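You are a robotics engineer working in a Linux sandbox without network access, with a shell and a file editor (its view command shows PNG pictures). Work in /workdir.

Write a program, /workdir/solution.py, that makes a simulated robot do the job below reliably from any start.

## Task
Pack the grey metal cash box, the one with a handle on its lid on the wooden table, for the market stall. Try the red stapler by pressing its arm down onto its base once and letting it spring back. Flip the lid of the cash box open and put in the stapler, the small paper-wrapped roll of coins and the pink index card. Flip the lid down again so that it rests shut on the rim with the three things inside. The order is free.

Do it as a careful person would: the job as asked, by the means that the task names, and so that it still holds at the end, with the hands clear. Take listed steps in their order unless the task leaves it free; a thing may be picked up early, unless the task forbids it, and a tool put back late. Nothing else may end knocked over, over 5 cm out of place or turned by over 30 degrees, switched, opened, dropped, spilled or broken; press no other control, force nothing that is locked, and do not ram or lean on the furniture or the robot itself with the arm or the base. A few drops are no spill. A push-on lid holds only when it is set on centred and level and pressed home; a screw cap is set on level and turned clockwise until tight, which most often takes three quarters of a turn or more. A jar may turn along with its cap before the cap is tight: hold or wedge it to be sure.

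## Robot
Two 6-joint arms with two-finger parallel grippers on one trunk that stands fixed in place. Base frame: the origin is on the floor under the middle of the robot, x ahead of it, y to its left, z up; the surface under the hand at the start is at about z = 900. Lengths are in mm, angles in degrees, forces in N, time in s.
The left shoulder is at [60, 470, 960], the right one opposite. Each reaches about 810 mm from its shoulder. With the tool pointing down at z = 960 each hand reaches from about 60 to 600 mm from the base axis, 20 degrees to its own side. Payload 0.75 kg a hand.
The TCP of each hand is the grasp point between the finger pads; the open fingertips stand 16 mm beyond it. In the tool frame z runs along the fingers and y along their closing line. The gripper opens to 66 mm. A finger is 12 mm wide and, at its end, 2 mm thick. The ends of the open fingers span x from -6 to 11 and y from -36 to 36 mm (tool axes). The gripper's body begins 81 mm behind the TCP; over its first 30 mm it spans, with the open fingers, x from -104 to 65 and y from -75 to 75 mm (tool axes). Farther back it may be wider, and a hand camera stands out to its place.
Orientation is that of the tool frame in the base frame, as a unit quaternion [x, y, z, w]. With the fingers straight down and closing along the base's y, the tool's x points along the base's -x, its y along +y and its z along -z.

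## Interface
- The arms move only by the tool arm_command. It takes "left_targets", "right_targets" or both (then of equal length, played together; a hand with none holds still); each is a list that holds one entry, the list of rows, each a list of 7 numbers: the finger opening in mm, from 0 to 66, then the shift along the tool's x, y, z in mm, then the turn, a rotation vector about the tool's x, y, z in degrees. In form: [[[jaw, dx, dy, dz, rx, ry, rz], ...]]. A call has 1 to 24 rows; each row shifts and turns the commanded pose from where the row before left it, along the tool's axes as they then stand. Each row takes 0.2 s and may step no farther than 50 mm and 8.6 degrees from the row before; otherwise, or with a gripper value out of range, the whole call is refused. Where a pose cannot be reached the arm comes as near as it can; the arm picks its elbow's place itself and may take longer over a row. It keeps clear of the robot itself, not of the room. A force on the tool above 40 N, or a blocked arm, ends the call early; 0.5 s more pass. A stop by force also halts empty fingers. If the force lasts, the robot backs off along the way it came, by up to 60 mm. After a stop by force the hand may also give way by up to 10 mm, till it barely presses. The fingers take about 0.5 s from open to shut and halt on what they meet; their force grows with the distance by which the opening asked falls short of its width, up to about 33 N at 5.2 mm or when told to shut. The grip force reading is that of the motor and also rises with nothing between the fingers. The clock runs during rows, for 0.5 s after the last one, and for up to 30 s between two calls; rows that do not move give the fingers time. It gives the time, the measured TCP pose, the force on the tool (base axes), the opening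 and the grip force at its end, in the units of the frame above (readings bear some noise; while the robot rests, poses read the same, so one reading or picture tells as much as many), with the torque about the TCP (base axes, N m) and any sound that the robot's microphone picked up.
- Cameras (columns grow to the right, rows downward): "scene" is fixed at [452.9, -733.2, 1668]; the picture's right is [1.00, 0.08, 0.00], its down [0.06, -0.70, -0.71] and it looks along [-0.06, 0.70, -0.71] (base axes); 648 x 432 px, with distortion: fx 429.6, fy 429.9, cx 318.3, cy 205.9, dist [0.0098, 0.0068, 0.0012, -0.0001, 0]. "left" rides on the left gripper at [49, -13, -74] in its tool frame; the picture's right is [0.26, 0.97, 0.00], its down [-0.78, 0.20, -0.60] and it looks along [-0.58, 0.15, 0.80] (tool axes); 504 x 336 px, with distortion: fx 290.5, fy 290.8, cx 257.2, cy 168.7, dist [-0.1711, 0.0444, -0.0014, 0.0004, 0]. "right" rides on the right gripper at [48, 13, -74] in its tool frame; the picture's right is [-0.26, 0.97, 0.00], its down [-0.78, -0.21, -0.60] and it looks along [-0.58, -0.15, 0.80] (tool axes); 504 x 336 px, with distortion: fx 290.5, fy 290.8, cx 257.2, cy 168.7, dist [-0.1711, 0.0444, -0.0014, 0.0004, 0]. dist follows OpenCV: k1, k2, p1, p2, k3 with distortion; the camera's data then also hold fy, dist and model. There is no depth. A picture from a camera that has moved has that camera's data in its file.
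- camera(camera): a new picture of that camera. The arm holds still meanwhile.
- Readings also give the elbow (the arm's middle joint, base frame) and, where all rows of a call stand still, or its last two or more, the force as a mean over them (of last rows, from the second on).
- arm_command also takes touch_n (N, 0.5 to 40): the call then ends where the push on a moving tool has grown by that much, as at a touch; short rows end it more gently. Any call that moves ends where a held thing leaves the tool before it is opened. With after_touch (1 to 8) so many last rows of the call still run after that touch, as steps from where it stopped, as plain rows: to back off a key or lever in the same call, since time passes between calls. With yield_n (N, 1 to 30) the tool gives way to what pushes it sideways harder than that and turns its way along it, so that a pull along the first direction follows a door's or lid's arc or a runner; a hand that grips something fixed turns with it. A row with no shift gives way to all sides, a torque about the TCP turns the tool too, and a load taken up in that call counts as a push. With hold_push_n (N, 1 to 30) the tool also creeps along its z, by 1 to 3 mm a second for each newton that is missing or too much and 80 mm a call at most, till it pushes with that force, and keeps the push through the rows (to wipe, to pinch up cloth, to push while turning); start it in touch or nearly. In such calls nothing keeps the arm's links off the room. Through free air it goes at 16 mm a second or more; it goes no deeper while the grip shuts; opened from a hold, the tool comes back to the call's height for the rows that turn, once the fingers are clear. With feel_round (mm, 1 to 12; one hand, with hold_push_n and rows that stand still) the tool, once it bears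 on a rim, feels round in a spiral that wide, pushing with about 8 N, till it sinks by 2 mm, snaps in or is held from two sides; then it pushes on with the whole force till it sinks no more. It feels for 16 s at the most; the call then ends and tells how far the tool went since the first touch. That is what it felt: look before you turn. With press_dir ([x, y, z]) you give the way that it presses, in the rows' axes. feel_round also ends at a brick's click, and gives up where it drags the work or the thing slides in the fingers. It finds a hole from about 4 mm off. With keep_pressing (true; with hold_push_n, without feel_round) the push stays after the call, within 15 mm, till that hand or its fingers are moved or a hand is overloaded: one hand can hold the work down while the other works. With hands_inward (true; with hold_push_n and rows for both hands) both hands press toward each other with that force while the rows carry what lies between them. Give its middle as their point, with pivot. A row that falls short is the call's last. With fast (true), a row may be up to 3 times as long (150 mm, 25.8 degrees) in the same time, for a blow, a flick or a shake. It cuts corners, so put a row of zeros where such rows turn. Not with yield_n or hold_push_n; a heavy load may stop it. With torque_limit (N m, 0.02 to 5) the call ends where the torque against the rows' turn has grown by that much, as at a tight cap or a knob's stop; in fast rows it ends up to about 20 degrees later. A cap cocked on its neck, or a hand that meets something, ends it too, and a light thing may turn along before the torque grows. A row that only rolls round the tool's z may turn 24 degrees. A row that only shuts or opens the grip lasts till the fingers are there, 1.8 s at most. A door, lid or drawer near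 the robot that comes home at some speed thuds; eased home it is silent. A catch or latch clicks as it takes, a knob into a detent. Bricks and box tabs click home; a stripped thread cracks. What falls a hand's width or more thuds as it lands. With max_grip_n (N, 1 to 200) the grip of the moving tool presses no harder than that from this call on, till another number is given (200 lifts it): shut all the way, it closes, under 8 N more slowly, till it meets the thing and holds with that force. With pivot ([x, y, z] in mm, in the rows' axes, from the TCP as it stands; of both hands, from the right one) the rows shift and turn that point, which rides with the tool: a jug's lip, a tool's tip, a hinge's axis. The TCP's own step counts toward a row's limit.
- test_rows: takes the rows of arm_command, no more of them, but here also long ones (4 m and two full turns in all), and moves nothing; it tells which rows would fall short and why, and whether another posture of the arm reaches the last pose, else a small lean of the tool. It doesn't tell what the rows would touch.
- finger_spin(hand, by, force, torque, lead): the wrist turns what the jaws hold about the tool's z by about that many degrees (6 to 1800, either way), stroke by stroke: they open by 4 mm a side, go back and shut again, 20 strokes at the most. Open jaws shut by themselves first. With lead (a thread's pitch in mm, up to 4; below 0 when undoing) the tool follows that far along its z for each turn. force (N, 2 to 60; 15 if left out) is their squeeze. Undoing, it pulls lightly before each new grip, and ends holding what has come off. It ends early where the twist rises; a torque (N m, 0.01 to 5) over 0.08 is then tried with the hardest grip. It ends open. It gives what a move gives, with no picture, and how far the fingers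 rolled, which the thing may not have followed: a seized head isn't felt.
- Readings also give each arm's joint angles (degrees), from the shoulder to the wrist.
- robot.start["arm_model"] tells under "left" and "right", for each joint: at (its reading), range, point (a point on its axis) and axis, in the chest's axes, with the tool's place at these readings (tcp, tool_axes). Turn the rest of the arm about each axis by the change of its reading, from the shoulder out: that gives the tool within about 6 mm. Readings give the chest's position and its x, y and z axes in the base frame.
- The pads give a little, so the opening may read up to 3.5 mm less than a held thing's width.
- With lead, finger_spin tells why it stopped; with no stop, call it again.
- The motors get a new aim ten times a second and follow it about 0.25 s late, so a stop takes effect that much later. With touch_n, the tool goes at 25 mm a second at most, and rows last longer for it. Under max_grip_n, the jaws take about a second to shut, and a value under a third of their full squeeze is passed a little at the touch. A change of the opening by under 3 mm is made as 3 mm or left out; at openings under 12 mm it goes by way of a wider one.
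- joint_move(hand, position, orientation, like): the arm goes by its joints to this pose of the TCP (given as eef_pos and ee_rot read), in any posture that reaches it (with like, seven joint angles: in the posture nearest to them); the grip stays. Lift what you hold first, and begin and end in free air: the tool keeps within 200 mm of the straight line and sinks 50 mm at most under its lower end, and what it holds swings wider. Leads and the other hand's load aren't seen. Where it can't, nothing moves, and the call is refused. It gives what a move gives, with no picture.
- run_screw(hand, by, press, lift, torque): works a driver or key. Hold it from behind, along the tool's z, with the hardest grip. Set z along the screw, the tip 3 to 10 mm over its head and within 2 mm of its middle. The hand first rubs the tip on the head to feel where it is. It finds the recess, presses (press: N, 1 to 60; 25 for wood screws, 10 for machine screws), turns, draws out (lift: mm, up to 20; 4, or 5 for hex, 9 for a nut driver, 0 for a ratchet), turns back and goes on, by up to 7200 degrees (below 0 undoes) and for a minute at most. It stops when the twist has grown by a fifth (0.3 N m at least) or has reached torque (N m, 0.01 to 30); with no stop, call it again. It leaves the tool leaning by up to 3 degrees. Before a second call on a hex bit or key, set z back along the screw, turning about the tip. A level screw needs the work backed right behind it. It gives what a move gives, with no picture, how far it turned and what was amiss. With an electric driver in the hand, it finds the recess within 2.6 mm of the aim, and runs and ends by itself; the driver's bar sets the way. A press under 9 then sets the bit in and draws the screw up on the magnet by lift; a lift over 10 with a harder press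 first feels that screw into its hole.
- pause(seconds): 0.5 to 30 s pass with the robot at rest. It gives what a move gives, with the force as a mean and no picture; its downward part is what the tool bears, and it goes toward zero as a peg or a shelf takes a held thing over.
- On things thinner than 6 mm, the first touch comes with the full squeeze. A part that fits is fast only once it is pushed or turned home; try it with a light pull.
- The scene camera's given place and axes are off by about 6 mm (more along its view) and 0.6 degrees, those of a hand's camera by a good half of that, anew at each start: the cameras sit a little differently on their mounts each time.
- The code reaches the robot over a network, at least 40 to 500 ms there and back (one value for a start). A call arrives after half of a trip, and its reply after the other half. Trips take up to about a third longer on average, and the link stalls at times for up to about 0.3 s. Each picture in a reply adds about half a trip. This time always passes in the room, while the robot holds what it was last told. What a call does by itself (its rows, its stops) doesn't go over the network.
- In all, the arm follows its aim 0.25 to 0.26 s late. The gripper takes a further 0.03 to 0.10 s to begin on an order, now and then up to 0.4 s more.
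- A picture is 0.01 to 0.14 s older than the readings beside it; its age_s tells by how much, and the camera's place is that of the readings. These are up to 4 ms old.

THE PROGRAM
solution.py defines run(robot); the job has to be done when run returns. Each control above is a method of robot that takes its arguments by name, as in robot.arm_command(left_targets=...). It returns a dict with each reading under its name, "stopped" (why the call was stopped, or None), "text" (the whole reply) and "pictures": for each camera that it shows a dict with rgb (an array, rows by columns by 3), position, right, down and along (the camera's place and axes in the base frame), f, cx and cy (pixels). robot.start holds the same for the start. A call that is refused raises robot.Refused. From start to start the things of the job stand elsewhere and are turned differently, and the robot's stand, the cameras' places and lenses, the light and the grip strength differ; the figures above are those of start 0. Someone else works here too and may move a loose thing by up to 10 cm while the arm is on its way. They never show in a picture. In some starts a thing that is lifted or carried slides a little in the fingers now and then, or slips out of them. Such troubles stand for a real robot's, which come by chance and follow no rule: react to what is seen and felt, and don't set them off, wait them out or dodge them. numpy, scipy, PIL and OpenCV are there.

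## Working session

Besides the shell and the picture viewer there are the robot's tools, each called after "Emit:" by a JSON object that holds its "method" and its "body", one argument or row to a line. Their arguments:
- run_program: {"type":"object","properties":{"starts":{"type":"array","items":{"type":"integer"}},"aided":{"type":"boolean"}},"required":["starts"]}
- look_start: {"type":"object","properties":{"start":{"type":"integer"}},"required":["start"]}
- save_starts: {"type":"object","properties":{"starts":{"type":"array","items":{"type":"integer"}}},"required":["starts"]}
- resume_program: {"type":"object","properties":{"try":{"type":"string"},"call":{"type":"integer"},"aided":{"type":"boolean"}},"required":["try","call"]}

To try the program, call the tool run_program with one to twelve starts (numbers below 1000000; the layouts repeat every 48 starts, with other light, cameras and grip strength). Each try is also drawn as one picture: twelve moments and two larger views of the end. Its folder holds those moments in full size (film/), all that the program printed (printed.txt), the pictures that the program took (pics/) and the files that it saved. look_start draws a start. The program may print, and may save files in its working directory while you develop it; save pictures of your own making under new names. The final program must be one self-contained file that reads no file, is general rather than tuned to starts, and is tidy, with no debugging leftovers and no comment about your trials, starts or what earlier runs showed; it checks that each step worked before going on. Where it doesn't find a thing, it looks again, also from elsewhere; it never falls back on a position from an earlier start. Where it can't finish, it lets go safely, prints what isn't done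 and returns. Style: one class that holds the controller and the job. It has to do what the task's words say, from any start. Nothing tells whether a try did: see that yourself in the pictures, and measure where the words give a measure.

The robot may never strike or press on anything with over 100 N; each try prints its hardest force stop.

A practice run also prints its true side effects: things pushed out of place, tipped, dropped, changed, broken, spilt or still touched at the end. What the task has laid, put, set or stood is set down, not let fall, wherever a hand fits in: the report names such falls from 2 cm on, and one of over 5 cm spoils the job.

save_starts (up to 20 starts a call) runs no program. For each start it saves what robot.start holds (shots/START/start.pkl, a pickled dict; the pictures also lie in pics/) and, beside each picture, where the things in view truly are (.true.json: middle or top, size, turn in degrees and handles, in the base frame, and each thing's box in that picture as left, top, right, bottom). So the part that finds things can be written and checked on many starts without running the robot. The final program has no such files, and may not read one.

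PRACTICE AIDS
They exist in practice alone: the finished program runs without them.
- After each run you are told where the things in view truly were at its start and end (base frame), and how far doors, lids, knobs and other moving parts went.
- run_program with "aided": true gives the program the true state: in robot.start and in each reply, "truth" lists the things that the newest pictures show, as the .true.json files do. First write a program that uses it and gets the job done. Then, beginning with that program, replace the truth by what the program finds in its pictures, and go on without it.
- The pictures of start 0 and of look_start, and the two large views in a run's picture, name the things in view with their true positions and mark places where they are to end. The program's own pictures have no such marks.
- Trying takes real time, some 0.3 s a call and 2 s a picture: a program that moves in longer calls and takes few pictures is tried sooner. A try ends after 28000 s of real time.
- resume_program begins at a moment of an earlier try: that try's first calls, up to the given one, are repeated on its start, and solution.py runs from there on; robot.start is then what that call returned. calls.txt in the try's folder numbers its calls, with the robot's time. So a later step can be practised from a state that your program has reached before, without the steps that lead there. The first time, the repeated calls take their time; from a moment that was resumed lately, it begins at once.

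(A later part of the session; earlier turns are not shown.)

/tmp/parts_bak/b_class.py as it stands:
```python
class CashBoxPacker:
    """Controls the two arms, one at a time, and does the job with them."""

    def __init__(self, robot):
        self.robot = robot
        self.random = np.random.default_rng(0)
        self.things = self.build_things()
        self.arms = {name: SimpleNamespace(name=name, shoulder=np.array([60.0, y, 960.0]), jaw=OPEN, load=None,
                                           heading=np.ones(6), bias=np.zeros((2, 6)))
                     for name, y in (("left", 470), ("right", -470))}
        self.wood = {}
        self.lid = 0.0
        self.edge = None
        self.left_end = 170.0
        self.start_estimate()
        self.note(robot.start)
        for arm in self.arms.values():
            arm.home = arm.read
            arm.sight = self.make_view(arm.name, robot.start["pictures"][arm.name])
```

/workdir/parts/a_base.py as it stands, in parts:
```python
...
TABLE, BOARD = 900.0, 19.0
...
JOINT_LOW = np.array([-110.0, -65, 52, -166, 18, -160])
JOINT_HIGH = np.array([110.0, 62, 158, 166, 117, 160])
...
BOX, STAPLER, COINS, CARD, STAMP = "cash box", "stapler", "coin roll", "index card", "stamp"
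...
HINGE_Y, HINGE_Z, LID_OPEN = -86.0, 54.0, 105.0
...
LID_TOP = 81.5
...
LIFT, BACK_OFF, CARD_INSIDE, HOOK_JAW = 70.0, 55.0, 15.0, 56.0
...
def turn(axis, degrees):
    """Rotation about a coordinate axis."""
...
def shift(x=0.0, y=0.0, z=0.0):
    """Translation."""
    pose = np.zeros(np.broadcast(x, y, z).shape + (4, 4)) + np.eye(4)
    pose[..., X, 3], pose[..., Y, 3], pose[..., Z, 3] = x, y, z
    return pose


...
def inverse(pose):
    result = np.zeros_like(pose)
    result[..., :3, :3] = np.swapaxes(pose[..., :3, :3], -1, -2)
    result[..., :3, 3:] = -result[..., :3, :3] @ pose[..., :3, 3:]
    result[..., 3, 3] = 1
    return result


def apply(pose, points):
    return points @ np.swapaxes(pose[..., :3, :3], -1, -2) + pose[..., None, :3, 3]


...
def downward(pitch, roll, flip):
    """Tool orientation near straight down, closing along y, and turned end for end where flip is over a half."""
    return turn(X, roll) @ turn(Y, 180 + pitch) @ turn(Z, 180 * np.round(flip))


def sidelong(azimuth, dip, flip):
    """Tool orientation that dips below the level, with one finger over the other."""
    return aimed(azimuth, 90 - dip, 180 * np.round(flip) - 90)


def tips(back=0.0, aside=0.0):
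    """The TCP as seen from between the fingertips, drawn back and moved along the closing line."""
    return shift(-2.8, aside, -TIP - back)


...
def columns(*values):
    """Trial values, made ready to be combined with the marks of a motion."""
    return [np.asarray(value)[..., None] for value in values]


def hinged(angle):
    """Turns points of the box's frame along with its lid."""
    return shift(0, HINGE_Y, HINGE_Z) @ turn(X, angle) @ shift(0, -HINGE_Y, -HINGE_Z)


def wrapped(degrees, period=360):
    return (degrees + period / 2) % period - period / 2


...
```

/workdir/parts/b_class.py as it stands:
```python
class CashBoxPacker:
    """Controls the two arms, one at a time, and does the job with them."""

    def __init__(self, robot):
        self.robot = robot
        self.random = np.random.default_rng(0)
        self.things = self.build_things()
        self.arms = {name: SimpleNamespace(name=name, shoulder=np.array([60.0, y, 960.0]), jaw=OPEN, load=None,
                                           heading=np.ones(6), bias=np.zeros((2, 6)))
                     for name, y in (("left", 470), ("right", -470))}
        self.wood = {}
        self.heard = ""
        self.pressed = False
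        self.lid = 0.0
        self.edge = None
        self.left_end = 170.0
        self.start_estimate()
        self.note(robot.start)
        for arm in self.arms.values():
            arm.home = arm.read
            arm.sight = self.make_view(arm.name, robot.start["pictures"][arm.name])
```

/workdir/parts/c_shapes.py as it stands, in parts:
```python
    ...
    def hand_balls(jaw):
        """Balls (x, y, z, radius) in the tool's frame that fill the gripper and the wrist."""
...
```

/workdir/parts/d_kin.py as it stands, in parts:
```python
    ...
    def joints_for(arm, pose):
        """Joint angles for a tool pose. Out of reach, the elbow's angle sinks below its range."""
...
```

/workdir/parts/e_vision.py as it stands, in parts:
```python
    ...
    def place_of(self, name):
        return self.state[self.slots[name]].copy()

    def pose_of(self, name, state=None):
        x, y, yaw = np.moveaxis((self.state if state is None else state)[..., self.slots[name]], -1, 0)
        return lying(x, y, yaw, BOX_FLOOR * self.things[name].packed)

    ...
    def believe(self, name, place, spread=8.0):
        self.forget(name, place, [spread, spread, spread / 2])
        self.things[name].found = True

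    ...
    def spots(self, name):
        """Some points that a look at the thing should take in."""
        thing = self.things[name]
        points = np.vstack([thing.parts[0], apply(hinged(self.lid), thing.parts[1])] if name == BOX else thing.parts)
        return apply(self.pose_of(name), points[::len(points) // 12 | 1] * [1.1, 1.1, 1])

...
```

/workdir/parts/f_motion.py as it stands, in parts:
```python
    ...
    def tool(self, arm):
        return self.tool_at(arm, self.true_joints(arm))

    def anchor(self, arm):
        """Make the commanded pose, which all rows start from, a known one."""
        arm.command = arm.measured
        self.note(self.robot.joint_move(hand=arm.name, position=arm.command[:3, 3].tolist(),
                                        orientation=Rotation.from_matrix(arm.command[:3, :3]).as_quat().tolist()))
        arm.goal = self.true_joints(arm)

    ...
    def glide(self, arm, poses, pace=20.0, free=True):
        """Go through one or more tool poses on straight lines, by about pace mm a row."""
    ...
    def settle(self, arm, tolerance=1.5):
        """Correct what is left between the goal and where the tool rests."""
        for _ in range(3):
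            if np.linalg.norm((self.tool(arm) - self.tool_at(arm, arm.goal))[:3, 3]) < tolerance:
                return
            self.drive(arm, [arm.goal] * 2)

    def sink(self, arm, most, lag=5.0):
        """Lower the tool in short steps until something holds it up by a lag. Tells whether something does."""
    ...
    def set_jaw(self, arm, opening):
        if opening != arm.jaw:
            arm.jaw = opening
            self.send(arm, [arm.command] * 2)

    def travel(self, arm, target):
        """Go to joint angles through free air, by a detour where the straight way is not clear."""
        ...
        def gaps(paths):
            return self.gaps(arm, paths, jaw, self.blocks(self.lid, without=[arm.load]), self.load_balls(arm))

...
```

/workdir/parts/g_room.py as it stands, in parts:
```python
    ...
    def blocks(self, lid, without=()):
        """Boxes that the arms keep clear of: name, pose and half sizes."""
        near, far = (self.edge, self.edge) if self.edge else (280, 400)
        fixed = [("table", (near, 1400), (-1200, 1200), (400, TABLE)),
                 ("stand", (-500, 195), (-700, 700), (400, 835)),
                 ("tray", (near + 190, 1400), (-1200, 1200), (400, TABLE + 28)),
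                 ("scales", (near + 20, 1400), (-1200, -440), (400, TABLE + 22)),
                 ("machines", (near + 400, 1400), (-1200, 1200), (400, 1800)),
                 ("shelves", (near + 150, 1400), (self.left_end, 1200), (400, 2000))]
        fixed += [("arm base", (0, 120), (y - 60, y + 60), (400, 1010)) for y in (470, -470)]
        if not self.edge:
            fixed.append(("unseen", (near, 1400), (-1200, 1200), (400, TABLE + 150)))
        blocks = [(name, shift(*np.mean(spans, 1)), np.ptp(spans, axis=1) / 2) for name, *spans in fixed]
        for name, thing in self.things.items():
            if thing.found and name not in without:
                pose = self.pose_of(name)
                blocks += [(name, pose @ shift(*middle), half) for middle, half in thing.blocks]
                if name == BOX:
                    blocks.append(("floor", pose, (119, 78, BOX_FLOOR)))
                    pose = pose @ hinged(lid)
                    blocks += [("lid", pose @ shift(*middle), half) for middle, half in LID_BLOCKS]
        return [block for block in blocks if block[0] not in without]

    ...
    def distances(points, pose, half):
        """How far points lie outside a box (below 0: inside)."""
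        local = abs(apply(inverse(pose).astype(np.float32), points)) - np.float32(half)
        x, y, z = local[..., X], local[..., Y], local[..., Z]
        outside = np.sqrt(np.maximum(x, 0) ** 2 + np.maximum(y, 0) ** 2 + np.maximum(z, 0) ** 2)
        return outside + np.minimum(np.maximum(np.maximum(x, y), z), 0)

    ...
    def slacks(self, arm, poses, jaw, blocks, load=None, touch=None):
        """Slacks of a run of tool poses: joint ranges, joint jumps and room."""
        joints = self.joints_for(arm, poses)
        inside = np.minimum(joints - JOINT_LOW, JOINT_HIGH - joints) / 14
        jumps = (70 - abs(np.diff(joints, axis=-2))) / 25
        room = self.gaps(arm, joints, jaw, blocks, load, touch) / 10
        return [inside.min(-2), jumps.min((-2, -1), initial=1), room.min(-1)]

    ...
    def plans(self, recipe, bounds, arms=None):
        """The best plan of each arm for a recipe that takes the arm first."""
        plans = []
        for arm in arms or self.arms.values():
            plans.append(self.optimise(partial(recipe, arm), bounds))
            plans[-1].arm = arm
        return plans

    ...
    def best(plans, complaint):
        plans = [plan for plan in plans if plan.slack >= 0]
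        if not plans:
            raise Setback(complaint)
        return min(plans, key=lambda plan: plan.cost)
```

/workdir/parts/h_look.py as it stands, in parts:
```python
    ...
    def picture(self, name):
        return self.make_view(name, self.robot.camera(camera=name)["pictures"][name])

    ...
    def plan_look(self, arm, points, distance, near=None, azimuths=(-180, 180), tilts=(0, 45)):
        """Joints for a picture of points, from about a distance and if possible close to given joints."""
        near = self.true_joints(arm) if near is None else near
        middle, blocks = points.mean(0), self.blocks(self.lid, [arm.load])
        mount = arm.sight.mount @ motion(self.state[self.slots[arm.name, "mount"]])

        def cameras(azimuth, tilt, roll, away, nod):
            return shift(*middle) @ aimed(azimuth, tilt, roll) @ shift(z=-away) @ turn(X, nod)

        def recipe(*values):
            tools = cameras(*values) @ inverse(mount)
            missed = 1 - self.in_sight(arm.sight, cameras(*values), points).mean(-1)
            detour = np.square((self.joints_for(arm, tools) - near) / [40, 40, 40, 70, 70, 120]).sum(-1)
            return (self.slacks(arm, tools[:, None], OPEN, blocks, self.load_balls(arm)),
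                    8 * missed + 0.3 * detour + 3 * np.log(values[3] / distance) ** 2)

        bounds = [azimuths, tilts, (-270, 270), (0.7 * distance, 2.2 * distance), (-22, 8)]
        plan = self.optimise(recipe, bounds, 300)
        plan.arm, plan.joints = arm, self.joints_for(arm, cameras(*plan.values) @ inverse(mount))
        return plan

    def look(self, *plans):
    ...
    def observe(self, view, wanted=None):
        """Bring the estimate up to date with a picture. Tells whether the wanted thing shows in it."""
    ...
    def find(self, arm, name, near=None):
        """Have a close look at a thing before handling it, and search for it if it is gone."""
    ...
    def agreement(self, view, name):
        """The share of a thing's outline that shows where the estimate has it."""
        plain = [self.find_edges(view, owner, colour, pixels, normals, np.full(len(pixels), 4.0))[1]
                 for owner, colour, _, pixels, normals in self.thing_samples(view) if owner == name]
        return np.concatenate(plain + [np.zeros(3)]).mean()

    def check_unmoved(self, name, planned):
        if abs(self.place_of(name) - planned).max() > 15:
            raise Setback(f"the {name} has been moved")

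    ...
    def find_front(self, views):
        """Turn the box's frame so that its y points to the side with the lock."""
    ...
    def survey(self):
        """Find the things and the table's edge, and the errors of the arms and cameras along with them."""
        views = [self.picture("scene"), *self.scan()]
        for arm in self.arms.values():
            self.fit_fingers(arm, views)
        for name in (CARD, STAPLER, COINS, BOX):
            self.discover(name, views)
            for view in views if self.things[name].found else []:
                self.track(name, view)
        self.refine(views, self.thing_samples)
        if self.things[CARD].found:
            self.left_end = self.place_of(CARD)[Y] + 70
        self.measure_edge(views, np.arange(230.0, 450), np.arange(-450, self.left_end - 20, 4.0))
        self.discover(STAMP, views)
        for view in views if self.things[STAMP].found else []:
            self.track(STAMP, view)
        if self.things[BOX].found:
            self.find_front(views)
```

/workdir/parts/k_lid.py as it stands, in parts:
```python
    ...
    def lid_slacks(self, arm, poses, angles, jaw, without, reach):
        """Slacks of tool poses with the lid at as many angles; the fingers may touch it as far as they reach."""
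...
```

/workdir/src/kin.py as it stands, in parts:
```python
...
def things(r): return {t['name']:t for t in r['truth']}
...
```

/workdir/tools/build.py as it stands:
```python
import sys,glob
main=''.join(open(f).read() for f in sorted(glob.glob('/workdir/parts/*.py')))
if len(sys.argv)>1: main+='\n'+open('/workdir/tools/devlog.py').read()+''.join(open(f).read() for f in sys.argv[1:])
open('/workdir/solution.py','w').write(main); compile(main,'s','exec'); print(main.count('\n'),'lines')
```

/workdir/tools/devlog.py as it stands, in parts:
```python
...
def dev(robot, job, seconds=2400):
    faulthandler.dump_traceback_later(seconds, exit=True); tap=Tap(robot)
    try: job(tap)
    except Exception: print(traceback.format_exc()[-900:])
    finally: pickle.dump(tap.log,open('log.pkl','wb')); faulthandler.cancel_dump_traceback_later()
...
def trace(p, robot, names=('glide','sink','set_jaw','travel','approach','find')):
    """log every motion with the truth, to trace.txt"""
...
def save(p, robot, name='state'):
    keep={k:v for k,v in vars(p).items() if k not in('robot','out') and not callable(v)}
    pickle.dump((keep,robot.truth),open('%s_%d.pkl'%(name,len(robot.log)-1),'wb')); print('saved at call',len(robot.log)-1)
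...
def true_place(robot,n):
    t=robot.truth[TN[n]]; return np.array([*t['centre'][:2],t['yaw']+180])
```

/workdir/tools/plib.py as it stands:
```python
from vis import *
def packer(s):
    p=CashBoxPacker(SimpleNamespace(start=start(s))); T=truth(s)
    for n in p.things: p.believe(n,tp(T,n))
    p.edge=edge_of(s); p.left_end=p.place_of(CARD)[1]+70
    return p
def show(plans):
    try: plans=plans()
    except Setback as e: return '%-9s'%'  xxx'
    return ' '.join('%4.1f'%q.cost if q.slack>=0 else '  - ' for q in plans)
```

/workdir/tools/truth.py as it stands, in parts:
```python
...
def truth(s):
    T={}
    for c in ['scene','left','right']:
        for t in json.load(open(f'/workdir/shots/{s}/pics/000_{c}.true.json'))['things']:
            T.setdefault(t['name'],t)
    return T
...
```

View /workdir/view/v.png

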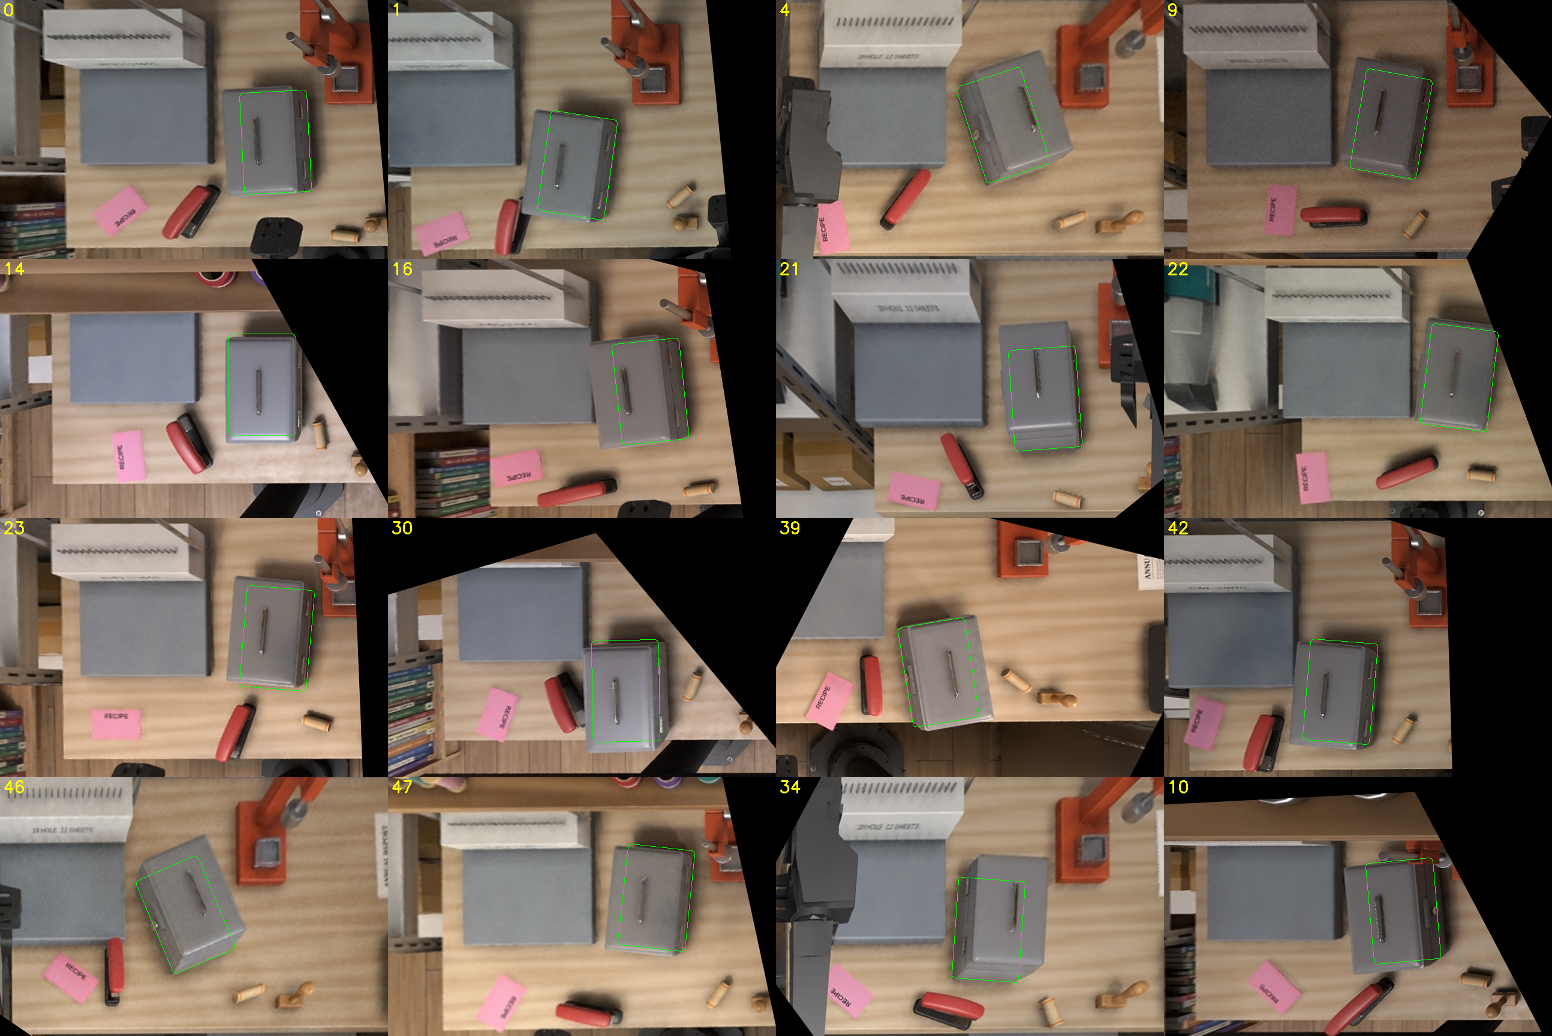

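```bash
cd /workdir; python3 - <<'E'
import re
s=open('parts/g_room.py').read()
s=s.replace('''                 ("tray", (near + 190, 1400), (-1200, 1200), (400, TABLE + 28)),
''','''                 ("tray", (near + 190, 1400), (self.tray_side, 1200), (400, TABLE + 28)),
                 ("machine feet", (near + 345, 1400), (-1200, 1200), (400, TABLE + 28)),
''')
open('parts/g_room.py','w').write(s)
s=open('parts/b_class.py').read()
s=s.replace("        self.left_end = 170.0\n","        self.left_end = 170.0\n        self.tray_side = -1200.0\n")
open('parts/b_class.py','w').write(s)
s=open('parts/h_look.py').read()
s=s.replace("""        if self.things[BOX].found:
            self.find_front(views)

""","""        if self.things[BOX].found:
            self.tray_side = self.spots(BOX)[:, Y].max() + 12
            self.find_front(views)
""")
open('parts/h_look.py','w').write(s)
s=open('tools/plib.py').read()
s=s.replace("    return p\n","    p.tray_side=p.spots(BOX)[:,1].max()+12\n    return p\n",1)
open('tools/plib.py','w').write(s)
E
cat > tools/t_fl.py <<'E'
from plib import *
J=66.
LIFT_MARKS=np.array([(15,165,-3),(24,158,-3),(42,158,-3),(60,158,-3),(78,158,-3),(94,158,-3)])
def flick(p,z,az,dip,roll,flip):
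    y,h=np.array([(100,0),(83,0),(81,149)]).T
    z,az,dip,roll,flip=columns(z,az,dip,roll,flip)
    along=-24*np.clip(az/35,-1,1)
    P=p.pose_of(BOX)@shift(along,y+5*abs(np.sin(np.radians(az))),z+h)@sidelong(az-90,dip,flip)@turn(Z,roll)@tips(0,(2*np.round(flip)-1)*J/2)
    return P
def carry(p,az,dip,roll,flip,az2,dip2,share):
    az,dip,roll,flip,az2,dip2,share=columns(az,dip,roll,flip,az2,dip2,share)
    a,r,h=LIFT_MARKS.T; t=np.clip((a-15)/60,0,1); along=-24*np.clip(az/35,-1,1)
    P=p.pose_of(BOX)@hinged(a)@shift(along,HINGE_Y+r,HINGE_Z+h)@turn(X,-a+share*(a-15))@sidelong(az+t*(az2-az)-90,dip+t*(dip2-dip),flip)@turn(Z,roll*(1-t))@tips(0,(2*np.round(flip)-1)*J/2)
    return np.concatenate([P,P[...,-1:,:,:]@shift(z=-BACK_OFF)],-3)
def plan(p,W):
    blocks=p.blocks(0,['lid',*W])
    def recipe(arm,z,az,dip,roll,flip,az2,dip2,share):
        F=flick(p,z,az,dip,roll,flip); C=carry(p,az,dip,roll,flip,az2,dip2,share)
        s=p.slacks(arm,F,J,blocks,touch={BOX:50,'table':40})
        s+=p.lid_slacks(arm,C,np.r_[LIFT_MARKS[:,0].clip(0,90),LID_OPEN],J,W,50)
        balls=p.hand_balls(J); c=apply(inverse(p.pose_of(BOX))@F[:,1],balls[:,:3])
        s.append((np.maximum(p.distances(c,shift(z=64),(125,84,12))-balls[:,3],p.distances(c,shift(z=64),(125,84,12))*0-9).min(-1))/4+0.5)
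        s.append((p.distances(c,shift(z=70),(112,71,11.5))-balls[:,3]).min(-1)/4)
        return s,(az/45)**2+((dip-15)/20)**2+(az2/120)**2+(roll/30)**2+((z-10)/20)**2
    return p.plans(recipe,[(10,27),(-68,68),(14,30),(-25,25),(0,1),(-85,85),(5,35),(0,1)])
if __name__=='__main__':
  for s in range(int(sys.argv[1]),48,2):
    p=packer(s); b=p.place_of(BOX); out='%2d %4d %4d %4d'%(s,b[0],b[1],wrapped(b[2]+90)); front=wrapped(b[2]+90)
    for t in ((0,) if abs(front)>45 else (0,-25,-45,-65)):
        p.believe(BOX,b+[0,0,t]); W=(STAPLER,COINS)
        qs=[q for q in plan(p,W) if q.slack>=0]
        if qs:
            q=min(qs,key=lambda q:q.cost); v=q.values; out+=' |%d %s %.1f z%d az%d dip%d r%d az%d sh%.1f'%(t,q.arm.name[0],q.cost,v[0],v[1],v[2],v[3],v[5],v[7])
            if t==0: out+=' with:'+show(lambda:plan(p,()))
        else: out+=' |%d -'%t
    print(out,flush=True)
E
cd tools; export OMP_NUM_THREADS=1; time (python3 t_fl.py 0 > /tmp/a0 & python3 t_fl.py 1 > /tmp/a1; wait); sort -k4,4n /tmp/a0 /tmp/a1
```

```text
 3  560  -80 -180 |0 r 0.8 z22 az9 dip19 r0 az13 sh0.0 with:  -   1.0
29  534 -126 -180 |0 r 0.5 z22 az0 dip19 r0 az1 sh0.0 with:  -   0.7
40  505  -60 -180 |0 r 0.5 z22 az0 dip19 r0 az10 sh0.0 with:  -   0.5
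15  499 -247 -178 |0 r 0.5 z22 az0 dip19 r0 az1 sh0.1 with:  -   0.5
 5  636 -202 -177 |0 r 1.4 z22 az1 dip20 r0 az1 sh0.0 with:  -   2.3
26  626 -173 -177 |0 r 1.6 z23 az5 dip19 r0 az3 sh0.0 with:  -   1.8
11  547 -167 -176 |0 r 0.5 z22 az0 dip19 r0 az1 sh0.0 with:  -   1.0
27  577 -101 -167 |0 r 1.4 z22 az2 dip19 r0 az1 sh0.0 with:  -   2.2
20  503  -76 -152 |0 r 0.5 z22 az-7 dip19 r0 az-11 sh0.0 with:  -   1.5
36  400  -36 -110 |0 r 1.1 z21 az-36 dip15 r-2 az-36 sh0.0 with:  -   1.1
38  561 -111 -106 |0 r 0.5 z22 az-3 dip19 r0 az-11 sh0.0 with:  -   0.5
 6  561  -69  -94 |0 r 0.8 z22 az-12 dip20 r0 az-20 sh0.0 with:  -   0.8
34  523  -71  -94 |0 r 0.5 z22 az0 dip19 r0 az-14 sh0.0 with:  -   0.5
 7  620 -119  -93 |0 r 1.1 z22 az-18 dip20 r0 az-28 sh0.0 with:  -   1.1
24  490  -78  -93 |0 r 0.5 z22 az1 dip20 r1 az-9 sh0.0 with:  -   0.5
35  626 -189  -89 |0 r 0.7 z22 az-19 dip19 r0 az-26 sh0.0 with:  -   0.7
 2  534   53  -87 |0 -
10  569 -138  -85 |0 r 0.6 z22 az-10 dip19 r0 az-19 sh0.0 with:  -   0.6
32  547  -50  -79 |0 r 0.7 z22 az-17 dip19 r0 az-30 sh0.0 with:  -   0.7
28  538  -70  -78 |0 r 0.6 z22 az-14 dip19 r0 az-23 sh0.0 with:  -   1.3
33  593  -90  -78 |0 r 1.0 z22 az-27 dip19 r-1 az-36 sh0.1 with:  -   1.0
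17  459   56  -76 |0 r 1.3 z22 az-10 dip20 r0 az-27 sh0.0 with:  -   1.9
45  615 -111  -72 |0 r 1.7 z22 az-43 dip18 r-1 az-41 sh0.0 with:  -   1.8
25  628 -207  -12 |0 - |-25 - |-45 r 4.1 z20 az-53 dip17 r2 az-45 sh0.0 |-65 r 1.5 z18 az-43 dip21 r11 az-29 sh0.1
13  522 -211  -11 |0 - |-25 r 3.1 z22 az-52 dip19 r0 az-33 sh0.7 |-45 r 1.5 z24 az-33 dip24 r0 az-17 sh0.0 |-65 r 1.0 z25 az-11 dip25 r0 az-5 sh0.0
 8  553 -199   -8 |0 - |-25 r 6.5 z27 az-59 dip15 r-25 az-44 sh0.9 |-45 r 1.6 z22 az-44 dip19 r-1 az-32 sh0.6 |-65 r 0.7 z22 az-19 dip19 r-1 az-14 sh0.1
12  492 -119    0 |0 - |-25 r 5.7 z27 az-57 dip16 r-23 az-46 sh0.7 |-45 r 1.4 z22 az-40 dip19 r0 az-26 sh0.0 |-65 r 0.6 z22 az-15 dip19 r0 az-11 sh0.0
18  439   65    1 |0 - |-25 - |-45 r 1.7 z22 az-44 dip19 r-2 az-41 sh0.1 |-65 r 0.8 z22 az-21 dip19 r0 az-32 sh0.0
31  522 -134    1 |0 - |-25 - |-45 r 2.4 z22 az-52 dip19 r-2 az-44 sh0.0 |-65 r 0.8 z22 az-24 dip19 r0 az-15 sh0.0
37  545 -130    1 |0 - |-25 - |-45 - |-65 r 1.0 z22 az-29 dip19 r0 az-21 sh0.0
41  527  -86    2 |0 - |-25 - |-45 r 4.3 z27 az-47 dip14 r-23 az-41 sh0.7 |-65 r 0.9 z22 az-28 dip19 r0 az-21 sh0.0
19  533 -168    5 |0 - |-25 - |-45 - |-65 r 1.0 z22 az-30 dip19 r-1 az-19 sh0.1
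 9  594 -108   80 |0 -
 1  492  -13   82 |0 -
22  607 -278   83 |0 -
47  602 -211   84 |0 -
23  603 -232   85 |0 -
42  471   20   85 |0 l 0.8 z22 az25 dip19 r0 az12 sh0.0 with: 3.0   - 
14  590 -195   90 |0 -
30  473 -134   91 |0 -
 0  549 -229   93 |0 -
21  556 -213   94 |0 -
16  573 -196   96 |0 -
39  519   54   99 |0 l 0.6 z23 az7 dip20 r-1 az12 sh0.0 with:  -    - 
 4  591 -108  108 |0 -
46  560   -4  113 |0 -
44  642 -208  175 |0 r 1.3 z22 az9 dip19 r0 az7 sh0.0 with:  -   1.3
43  527 -130  176 |0 r 0.5 z22 az0 dip19 r0 az1 sh0.0 with:  -   0.7
real	4m8.558s
user	7m31.976s
sys	0m5.935s
```

```bash
cd /workdir/tools; cat > t_fl2.py <<'E'
from t_fl import *
S=[9,1,22,47,23,14,30,0,21,16,4,46,2][int(sys.argv[1])::2]
for s in S:
    p=packer(s); b=p.place_of(BOX); out='%2d %4d %4d %4d'%(s,b[0],b[1],wrapped(b[2]+90)); W=(STAPLER,COINS)
    for t in (0,20,40,60):
        t=-t if s==2 else t
        p.believe(BOX,b+[0,0,t]); qs=plan(p,W); q=min(qs,key=lambda q:q.cost); v=q.values
        out+=' |%d %s %.1f z%d az%d dip%d r%d az%d sh%.1f'%(t,q.arm.name[0],q.cost,v[0],v[1],v[2],v[3],v[5],v[7])
        if q.slack<0:
            F=flick(p,*v[:5]); C=carry(p,*v[1:]); P=np.concatenate([F,C]); j=p.joints_for(q.arm,P); ins=np.minimum(j-JOINT_LOW,JOINT_HIGH-j)
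            out+=' J%s'%np.nonzero(ins.min(0)<0)[0]+str({bl[0]:int(g) for bl in p.blocks(0,['lid',*W]) if (g:=p.gaps(q.arm,j,J,[bl],touch={BOX:50,'table':40}).min())<0})
    print(out,flush=True)
E
export OMP_NUM_THREADS=1; time (python3 t_fl2.py 0 > /tmp/a0 & python3 t_fl2.py 1 > /tmp/a1; wait); sort -k4,4n /tmp/a0 /tmp/a1
```

```text
 2  534   53  -87 |0 r 18.9 z26 az-34 dip28 r9 az-27 sh0.0 J[2]{} |-20 l 28.8 z27 az-68 dip14 r-25 az-57 sh0.7 J[2 5]{} |-40 l 3.0 z22 az-51 dip18 r-1 az-41 sh0.0 |-60 l 1.0 z22 az-30 dip19 r0 az-29 sh0.1
 9  594 -108   80 |0 l 78.3 z27 az42 dip24 r21 az43 sh0.0 J[2]{'tray': -6, 'shelves': 0} |20 r 50.0 z27 az68 dip14 r25 az51 sh0.9 J[2 5]{'tray': -9} |40 r 4.1 z27 az54 dip15 r-5 az41 sh0.0 |60 r 1.2 z22 az33 dip20 r0 az34 sh0.0
 1  492  -13   82 |0 l 7.0 z27 az11 dip30 r1 az23 sh0.0 J[]{'tray': -1} |20 l 4.0 z17 az49 dip22 r-8 az41 sh0.0 |40 l 7.4 z22 az33 dip19 r0 az19 sh0.0 J[2]{} |60 r 1.5 z22 az42 dip19 r3 az33 sh0.0
22  607 -278   83 |0 r 36.1 z27 az62 dip20 r25 az48 sh0.5 J[]{'tray': -16} |20 r 3.9 z27 az51 dip29 r6 az30 sh0.1 |40 r 1.7 z18 az47 dip21 r-9 az29 sh0.1 |60 r 0.7 z22 az18 dip20 r0 az9 sh0.0
47  602 -211   84 |0 r 60.6 z27 az68 dip14 r25 az49 sh0.8 J[2 5]{'tray': -27} |20 r 7.8 z27 az60 dip30 r1 az36 sh0.5 |40 r 1.5 z19 az43 dip21 r-11 az25 sh0.1 |60 r 0.6 z22 az12 dip19 r0 az14 sh0.0
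23  603 -232   85 |0 r 44.3 z27 az68 dip17 r25 az44 sh0.6 J[]{'tray': -20} |20 r 5.2 z27 az52 dip30 r8 az37 sh0.2 |40 r 1.5 z18 az43 dip22 r-12 az18 sh0.0 |60 r 0.7 z22 az15 dip19 r0 az18 sh0.0
14  590 -195   90 |0 r 29.9 z27 az65 dip14 r24 az46 sh0.7 J[]{'tray': -11} |20 r 2.3 z21 az50 dip18 r-2 az36 sh0.3 |40 r 0.9 z23 az26 dip19 r0 az18 sh0.0 |60 r 0.5 z22 az4 dip20 r0 az15 sh0.0
30  473 -134   91 |0 r 11.7 z26 az63 dip14 r25 az32 sh0.8 J[]{} |20 r 1.7 z20 az49 dip16 r-1 az28 sh0.0 |40 r 0.6 z21 az24 dip15 r0 az13 sh0.1 |60 r 0.3 z21 az1 dip16 r0 az5 sh0.0
 0  549 -229   93 |0 r 12.8 z27 az59 dip26 r-3 az31 sh0.8 J[]{'tray': -3} |20 r 1.4 z22 az38 dip18 r-2 az29 sh0.5 |40 r 0.6 z22 az10 dip19 r0 az11 sh0.0 |60 r 0.5 z22 az0 dip19 r0 az2 sh0.1
21  556 -213   94 |0 r 19.3 z27 az60 dip28 r0 az32 sh0.9 J[2]{'tray': -2} |20 r 1.5 z18 az41 dip21 r-12 az30 sh0.5 |40 r 0.6 z22 az13 dip19 r0 az11 sh0.0 |60 r 0.5 z22 az0 dip19 r0 az8 sh0.0
16  573 -196   96 |0 r 23.9 z27 az59 dip14 r24 az50 sh0.5 J[]{'tray': -13} |20 r 1.7 z18 az46 dip21 r-10 az30 sh0.2 |40 r 0.7 z22 az17 dip19 r0 az17 sh0.0 |60 r 0.5 z22 az-1 dip19 r0 az13 sh0.0
 4  591 -108  108 |0 r 36.6 z27 az65 dip14 r-25 az49 sh0.5 J[2]{} |20 r 1.9 z22 az47 dip19 r1 az40 sh0.0 |40 r 0.8 z22 az23 dip19 r0 az29 sh0.0 |60 r 1.4 z22 az24 dip19 r1 az18 sh0.0
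46  560   -4  113 |0 l 25.9 z19 az46 dip26 r-18 az32 sh0.0 J[2]{} |20 r 13.2 z21 az54 dip16 r-4 az49 sh0.3 J[2]{} |40 r 1.5 z22 az38 dip19 r0 az41 sh0.0 |60 r 2.8 z21 az33 dip19 r0 az29 sh0.0
real	2m6.402s
user	3m44.579s
sys	0m3.148s
```

```bash
cd /workdir
cat > exp/g1.py <<'E'
def job(robot):
    p=CashBoxPacker(robot); trace(p,robot)
    for a in p.arms.values(): p.anchor(a)
    p.survey(); front=wrapped(p.place_of(BOX)[2]+90); D=-60 if abs(front)<45 else 50
    def poses(turns,backs,along,pitch,flip):
        along,pitch,flip=columns(along,pitch,flip)
        return p.pose_of(BOX)@turn(Z,np.array(turns))@shift(along,0,LID_TOP+5*abs(np.sin(np.radians(pitch))))@downward(pitch,0,flip)@tips(np.array(backs))
    for _ in range(3):
        try:
            blocks=p.blocks(0,['lid',BOX])
            def recipe(arm,along,pitch,flip):
                return p.slacks(arm,poses(np.r_[0,np.linspace(0,D,4),D],[40,0,0,0,0,40],along,pitch,flip),24,blocks),(along/30)**2+(pitch/80)**2
            q=p.best(p.plans(recipe,[(-18,18),(-62,62),(0,1)]),'no'); arm=q.arm
            planned=p.place_of(BOX); pre=lambda:poses([0,0],[40,0],*q.values)
            p.find(arm,BOX,p.joints_for(arm,pre()[0])); p.check_unmoved(BOX,planned)
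            p.travel(arm,p.joints_for(arm,pre()[0])); p.settle(arm); v=p.picture(arm.name); p.observe(v); p.agreement(v,BOX)
            if abs(wrapped(p.place_of(BOX)-true_place(robot,BOX))).max()<12: break
        except Setback as e: print(e)
    off=p.place_of(BOX)-true_place(robot,BOX); print(arm.name,q.values,'%.1f'%q.cost,wrapped(off)); p.q=q; p.off=off; p.D=D; save(p,robot)
    b0=true_place(robot,BOX); P=pre()
    def say(t): print(t,wrapped(true_place(robot,BOX)-b0),'tilt',robot.truth['cash box']['tilt'],'lid',robot.truth['cash box lid']['now'],'w',arm.width,'F',np.round(robot.last[arm.name+'_ft_force']).astype(int),'dz%.0f'%(p.tool(arm)[2,3]-held[2,3]))
    p.set_jaw(arm,26); p.glide(arm,shift(z=11)@P[1]); p.settle(arm,1.0); p.sink(arm,21,3); p.set_jaw(arm,0)
    held=p.tool(arm); box=p.pose_of(BOX); say('grip')
    p.glide(arm,shift(z=6)@held,3,False); say('up')
    for t in (D/2,D):
        p.glide(arm,shift(z=6)@box@turn(Z,np.linspace(t-D/2,t,4)[1:])@inverse(box)@held,10,False); say(t)
    p.set_jaw(arm,26); p.glide(arm,p.tool(arm)@shift(z=-40),free=False); say('end')
def run(robot): dev(robot,job,1500)
E
python3 tools/build.py exp/g1.py
```

```text
1478 lines
```

Emit:
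{"method": "run_program", "body": {
  "starts": [19,22,9,25],
  "aided": true
}}

```text
start 19: the program ran to its end; ended at 73 s after 37 calls; force stops 0; side effects: none; picture: runs/029_start19/film.png
truly, at the start (base frame, mm): stapler arm middle [376.0, 114.0, 941.0], turned to -0.0 degrees (shut 0.0, open 9.0); cash box lid middle [535.0, -168.0, 976.0], turned to -0.0 degrees (shut 0.0, open 105.0); stapler middle [377.0, 114.0, 916.0], turned 166.0 degrees; cash box middle [533.0, -168.0, 926.0], turned 95.0 degrees; coin roll middle [374.0, -149.0, 912.0], turned -136.0 degrees; index card middle [343.0, 278.0, 901.0], turned 6.0 degrees; rubber stamp middle [350.0, -380.0, 939.0], turned 90.0 degrees; postal scale middle [420.0, -610.0, 909.0], turned -90.0 degrees; postal scale tare button middle [334.0, -665.0, 919.0], slid to -0.0 (shut 0.0, open 2.0); microwave door middle [6.0, -708.0, 1001.0], turned to 0.0 degrees (shut 0.0, open 100.0); badge press ram middle [705.0, -310.0, 1046.0], slid to -0.0 (shut 0.0, open 75.0)
truly, at the end (base frame, mm): stapler arm middle [376.0, 114.0, 941.0], turned to -0.0 degrees (shut 0.0, open 9.0); cash box lid middle [532.0, -110.0, 976.0], turned to -0.0 degrees (shut 0.0, open 105.0); stapler middle [377.0, 114.0, 916.0], turned 166.0 degrees; cash box middle [530.0, -110.0, 927.0], turned 96.0 degrees; coin roll middle [374.0, -149.0, 912.0], turned -136.0 degrees; index card middle [343.0, 278.0, 901.0], turned 6.0 degrees; badge press ram middle [705.0, -310.0, 1046.0], slid to -0.0 (shut 0.0, open 75.0); rubber stamp middle [350.0, -380.0, 939.0], turned 90.0 degrees; badge press middle [750.0, -310.0, 995.0], turned -90.0 degrees; badge press hand lever middle [791.0, -340.0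, 1213.0], turned to -0.0 degrees (shut 0.0, open 85.0); postal scale middle [420.0, -610.0, 909.0], turned -90.0 degrees
truly, parts that move: stapler arm turns from 0 (shut) to 9 (open) degrees: -0 at the start, -0 to -0 on the way, -0 at the end; cash box lid turns from 0 (shut) to 105 (open) degrees: -0 at the start, -0 to -0 on the way, -0 at the end; postal scale tare button slides from 0 (shut) to 2 (open) mm: -0 at the start, -0 to -0 on the way, -0 at the end; microwave door turns from 0 (shut) to 100 (open) degrees: 0 at the start, 0 to 0 on the way, 0 at the end; badge press ram slides from 0 (shut) to 75 (open) mm: -0 at the start, -0 to -0 on the way, -0 at the end; binding punch punch lever turns from 0 (shut) to 70 (open) degrees: -0 at the start, -0 to -0 on the way, -0 at the end; badge press hand lever turns from 0 (shut) to 85 (open) degrees: -0 at the start, -0 to -0 on the way, -0 at the end
right [ 1.1 42.1  0.7] 0.4 [-3.6  1.8 -0.3]
saved at call 21
grip [-3. 58.  1.] tilt 0 lid -0.0 w 0.0 F [11  1 11] dz0
up [-3. 58.  1.] tilt 0 lid -0.0 w 0.0 F [ 1  0 -8] dz6
-30.0 [-3. 58.  1.] tilt 0 lid -0.0 w 0.0 F [19  7  0] dz7
-60 [-3. 58.  1.] tilt 0 lid -0.0 w 0.0 F [16 10  1] dz6
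end [-3. 58.  1.] tilt 0 lid -0.0 w 25.9 F [14 10  0] dz37

start 22: the program ran to its end; ended at 69 s after 34 calls; force stops 0; side effects: cash box lid is still touched; picture: runs/029_start22/film.png
truly, at the start (base frame, mm): stapler arm middle [367.0, -149.0, 941.0], turned to -0.0 degrees (shut 0.0, open 9.0); cash box lid middle [607.0, -276.0, 976.0], turned to -0.0 degrees (shut 0.0, open 105.0); stapler middle [367.0, -148.0, 916.0], turned -70.0 degrees; cash box middle [607.0, -278.0, 926.0], turned 173.0 degrees; coin roll middle [358.0, -332.0, 912.0], turned -96.0 degrees; index card middle [349.0, 98.0, 901.0], turned 6.0 degrees; rubber stamp middle [350.0, -576.0, 939.0], turned 90.0 degrees; bulb box middle [624.0, 735.0, 1005.0], turned -92.0 degrees
truly, at the end (base frame, mm): stapler arm middle [367.0, -149.0, 941.0], turned to -0.0 degrees (shut 0.0, open 9.0); cash box lid middle [604.0, -277.0, 976.0], turned to -0.0 degrees (shut 0.0, open 105.0); stapler middle [367.0, -148.0, 916.0], turned -70.0 degrees; cash box middle [604.0, -279.0, 927.0], turned 178.0 degrees; index card middle [349.0, 98.0, 901.0], turned 6.0 degrees; badge press ram middle [705.0, -506.0, 1046.0], slid to -0.0 (shut 0.0, open 75.0); badge press middle [750.0, -506.0, 995.0], turned -90.0 degrees; binding punch middle [675.0, 4.0, 942.0], turned -90.0 degrees; binding punch punch lever middle [809.0, 4.0, 1138.0], turned to -0.0 degrees (shut 0.0, open 70.0); badge press hand lever middle [791.0, -536.0, 1213.0], turned to -0.0 degrees (shut 0.0, open 85.0); rubber stamp middle [350.0, -576.0, 939.0], turned 90.0 degrees
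truly, parts that move: stapler arm turns from 0 (shut) to 9 (open) degrees: -0 at the start, -0 to -0 on the way, -0 at the end; cash box lid turns from 0 (shut) to 105 (open) degrees: -0 at the start, -0 to 0.1 on the way, -0 at the end; hand vacuum power button slides from 0 (shut) to 2 (open) mm: -0 at the start, -0 to -0 on the way, -0 at the end; badge press ram slides from 0 (shut) to 75 (open) mm: -0 at the start, -0 to -0 on the way, -0 at the end; badge press hand lever turns from 0 (shut) to 85 (open) degrees: -0 at the start, -0 to -0 on the way, -0 at the end; binding punch punch lever turns from 0 (shut) to 70 (open) degrees: -0 at the start, -0 to -0 on the way, -0 at the end
right [ -0.7 -27.5   0.3] 0.1 [-1.7 -2.9 -0.1]
saved at call 20
grip [1. 1. 0.] tilt 0 lid -0.0 w 7.8 F [ 9  5 15] dz0
up [-3.  1.  0.] tilt 0 lid 0.1 w 7.8 F [ -2  -2 -12] dz1
25.0 [-3.  0.  2.] tilt 0 lid -0.0 w 12.8 F [19  8  0] dz1
Traceback (most recent call last):
  File "solution.py", line 1413, in dev
    try: job(tap)
         ~~~^^^^^
  File "solution.py", line 1476, in job
    p.glide(arm,shift(z=6)@box@turn(Z,np.linspace(t-D/2,t,4)[1:])@inverse(box)@held,10,False); say(t)
    ~~~~~~~^^^^^^^^^^^^^^^^^^^^^^^^^^^^^^^^^^^^^^^^^^^^^^^^^^^^^^^^^^^^^^^^^^^^^^^^^^^^^^^^^^
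  File "solution.py", line 1426, in g
    try: return f(arm,*a,**k)
                ~^^^^^^^^^^^^
  File "solution.py", line 721, in glide
    self.drive(arm, path, free)
    ~~~~~~~~~~^^^^^^^^^^^^^^^^^
  File "solution.py", line 698, in drive
    self.send(arm, commands)
    ~~~~~~~~~^^^^^^^^^^^^^^^
  File "solution.py", line 684, in send
    raise Setback(reply["stopped"])
<run_path>.Setback: stopped in row 6 (right hand): the held thing left the tool; the commanded pose is now the measured one

start 9: the program ran to its end; ended at 66 s after 34 calls; force stops 0; side effects: cash box lid is still touched; picture: runs/029_start9/film.png
truly, at the start (base frame, mm): stapler arm middle [367.0, 32.0, 941.0], turned to -0.0 degrees (shut 0.0, open 9.0); cash box lid middle [594.0, -106.0, 976.0], turned to -0.0 degrees (shut 0.0, open 105.0); stapler middle [367.0, 33.0, 916.0], turned -87.0 degrees; cash box middle [594.0, -108.0, 926.0], turned 170.0 degrees; coin roll middle [347.0, -165.0, 912.0], turned 142.0 degrees; index card middle [392.0, 183.0, 901.0], turned -6.0 degrees; rubber stamp middle [350.0, -380.0, 939.0], turned 90.0 degrees; postal scale middle [420.0, -610.0, 909.0], turned -90.0 degrees; postal scale tare button middle [334.0, -665.0, 919.0], slid to -0.0 (shut 0.0, open 2.0); badge press ram middle [705.0, -310.0, 1046.0], slid to -0.0 (shut 0.0, open 75.0)
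truly, at the end (base frame, mm): stapler arm middle [367.0, 32.0, 941.0], turned to -0.0 degrees (shut 0.0, open 9.0); cash box lid middle [592.0, -111.0, 976.0], turned to -0.0 degrees (shut 0.0, open 105.0); stapler middle [367.0, 33.0, 916.0], turned -87.0 degrees; cash box middle [592.0, -113.0, 927.0], turned 174.0 degrees; coin roll middle [347.0, -165.0, 912.0], turned 142.0 degrees; index card middle [392.0, 183.0, 901.0], turned -6.0 degrees; badge press ram middle [705.0, -310.0, 1046.0], slid to -0.0 (shut 0.0, open 75.0); badge press middle [750.0, -310.0, 995.0], turned -90.0 degrees; rubber stamp middle [350.0, -380.0, 939.0], turned 90.0 degrees; binding punch middle [675.0, 200.0, 942.0], turned -90.0 degrees; badge press hand lever middle [791.0, -340.0, 1213.0], turned to -0.0 degrees (shut 0.0, open 85.0); binding punch punch lever middle [809.0, 200.0, 1138.0], turned to -0.0 degrees (shut 0.0, open 70.0)
truly, parts that move: stapler arm turns from 0 (shut) to 9 (open) degrees: -0 at the start, -0 to -0 on the way, -0 at the end; cash box lid turns from 0 (shut) to 105 (open) degrees: -0 at the start, -0 to -0 on the way, -0 at the end; postal scale tare button slides from 0 (shut) to 2 (open) mm: -0 at the start, -0 to -0 on the way, -0 at the end; badge press ram slides from 0 (shut) to 75 (open) mm: -0 at the start, -0 to -0 on the way, -0 at the end; badge press hand lever turns from 0 (shut) to 85 (open) degrees: -0 at the start, -0 to -0 on the way, -0 at the end; binding punch punch lever turns from 0 (shut) to 70 (open) degrees: -0 at the start, -0 to -0 on the way, -0 at the end
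right [ -9.2 -49.2   0.2] 1.2 [3.1 5.5 0.8]
saved at call 21
grip [-1. -1.  0.] tilt 0 lid -0.0 w 7.9 F [12 15 12] dz0
up [-1. -1.  0.] tilt 0 lid -0.0 w 7.9 F [-15 -16  -5] dz0
Traceback (most recent call last):
  File "solution.py", line 1413, in dev
    try: job(tap)
         ~~~^^^^^
  File "solution.py", line 1476, in job
    p.glide(arm,shift(z=6)@box@turn(Z,np.linspace(t-D/2,t,4)[1:])@inverse(box)@held,10,False); say(t)
    ~~~~~~~^^^^^^^^^^^^^^^^^^^^^^^^^^^^^^^^^^^^^^^^^^^^^^^^^^^^^^^^^^^^^^^^^^^^^^^^^^^^^^^^^^
  File "solution.py", line 1426, in g
    try: return f(arm,*a,**k)
                ~^^^^^^^^^^^^
  File "solution.py", line 721, in glide
    self.drive(arm, path, free)
    ~~~~~~~~~~^^^^^^^^^^^^^^^^^
  File "solution.py", line 698, in drive
    self.send(arm, commands)
    ~~~~~~~~~^^^^^^^^^^^^^^^
  File "solution.py", line 684, in send
    raise Setback(reply["stopped"])
<run_path>.Setback: stopped in row 8 (right hand): the held thing left the tool; the commanded pose is now the measured one

start 25: the program ran to its end; ended at 73 s after 33 calls; force stops 0; side effects: none; picture: runs/029_start25/film.png
truly, at the start (base frame, mm): stapler arm middle [509.0, 29.0, 941.0], turned to -0.0 degrees (shut 0.0, open 9.0); cash box lid middle [630.0, -207.0, 976.0], turned to -0.0 degrees (shut 0.0, open 105.0); stapler middle [508.0, 29.0, 916.0], turned -5.0 degrees; cash box middle [628.0, -207.0, 926.0], turned 78.0 degrees; coin roll middle [466.0, -213.0, 912.0], turned 85.0 degrees; index card middle [502.0, 160.0, 901.0], turned -74.0 degrees; rubber stamp middle [450.0, -468.0, 939.0], turned 90.0 degrees
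truly, at the end (base frame, mm): stapler arm middle [509.0, 29.0, 941.0], turned to -0.0 degrees (shut 0.0, open 9.0); cash box lid middle [623.0, -207.0, 976.0], turned to -0.0 degrees (shut 0.0, open 105.0); stapler middle [508.0, 29.0, 916.0], turned -5.0 degrees; cash box middle [621.0, -207.0, 927.0], turned 74.0 degrees; coin roll middle [466.0, -213.0, 912.0], turned 85.0 degrees; index card middle [502.0, 160.0, 901.0], turned -74.0 degrees; badge press ram middle [805.0, -398.0, 1046.0], slid to -0.0 (shut 0.0, open 75.0); rubber stamp middle [450.0, -468.0, 939.0], turned 90.0 degrees; badge press middle [850.0, -398.0, 995.0], turned -90.0 degrees; badge press hand lever middle [891.0, -428.0, 1213.0], turned to -0.0 degrees (shut 0.0, open 85.0); binding punch middle [775.0, 112.0, 942.0], turned -90.0 degrees
truly, parts that move: stapler arm turns from 0 (shut) to 9 (open) degrees: -0 at the start, -0 to -0 on the way, -0 at the end; cash box lid turns from 0 (shut) to 105 (open) degrees: -0 at the start, -0 to -0 on the way, -0 at the end; badge press ram slides from 0 (shut) to 75 (open) mm: -0 at the start, -0 to -0 on the way, -0 at the end; badge press hand lever turns from 0 (shut) to 85 (open) degrees: -0 at the start, -0 to -0 on the way, -0 at the end
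right [13.8 47.8  1. ] 1.9 [-0.5 -1.7  0.1]
saved at call 19
grip [-1.  0.  0.] tilt 0 lid -0.0 w 7.6 F [26  4 16] dz0
up [-2.  0.  0.] tilt 0 lid 0.0 w 7.7 F [ -3   1 -14] dz1
Traceback (most recent call last):
  File "solution.py", line 1413, in dev
    try: job(tap)
         ~~~^^^^^
  File "solution.py", line 1476, in job
    p.glide(arm,shift(z=6)@box@turn(Z,np.linspace(t-D/2,t,4)[1:])@inverse(box)@held,10,False); say(t)
    ~~~~~~~^^^^^^^^^^^^^^^^^^^^^^^^^^^^^^^^^^^^^^^^^^^^^^^^^^^^^^^^^^^^^^^^^^^^^^^^^^^^^^^^^^
  File "solution.py", line 1426, in g
    try: return f(arm,*a,**k)
                ~^^^^^^^^^^^^
  File "solution.py", line 721, in glide
    self.drive(arm, path, free)
    ~~~~~~~~~~^^^^^^^^^^^^^^^^^
  File "solution.py", line 698, in drive
    self.send(arm, commands)
    ~~~~~~~~~^^^^^^^^^^^^^^^
  File "solution.py", line 684, in send
    raise Setback(reply["stopped"])
<run_path>.Setback: stopped in row 9 (right hand): the held thing left the tool; the commanded pose is now the measured one
```

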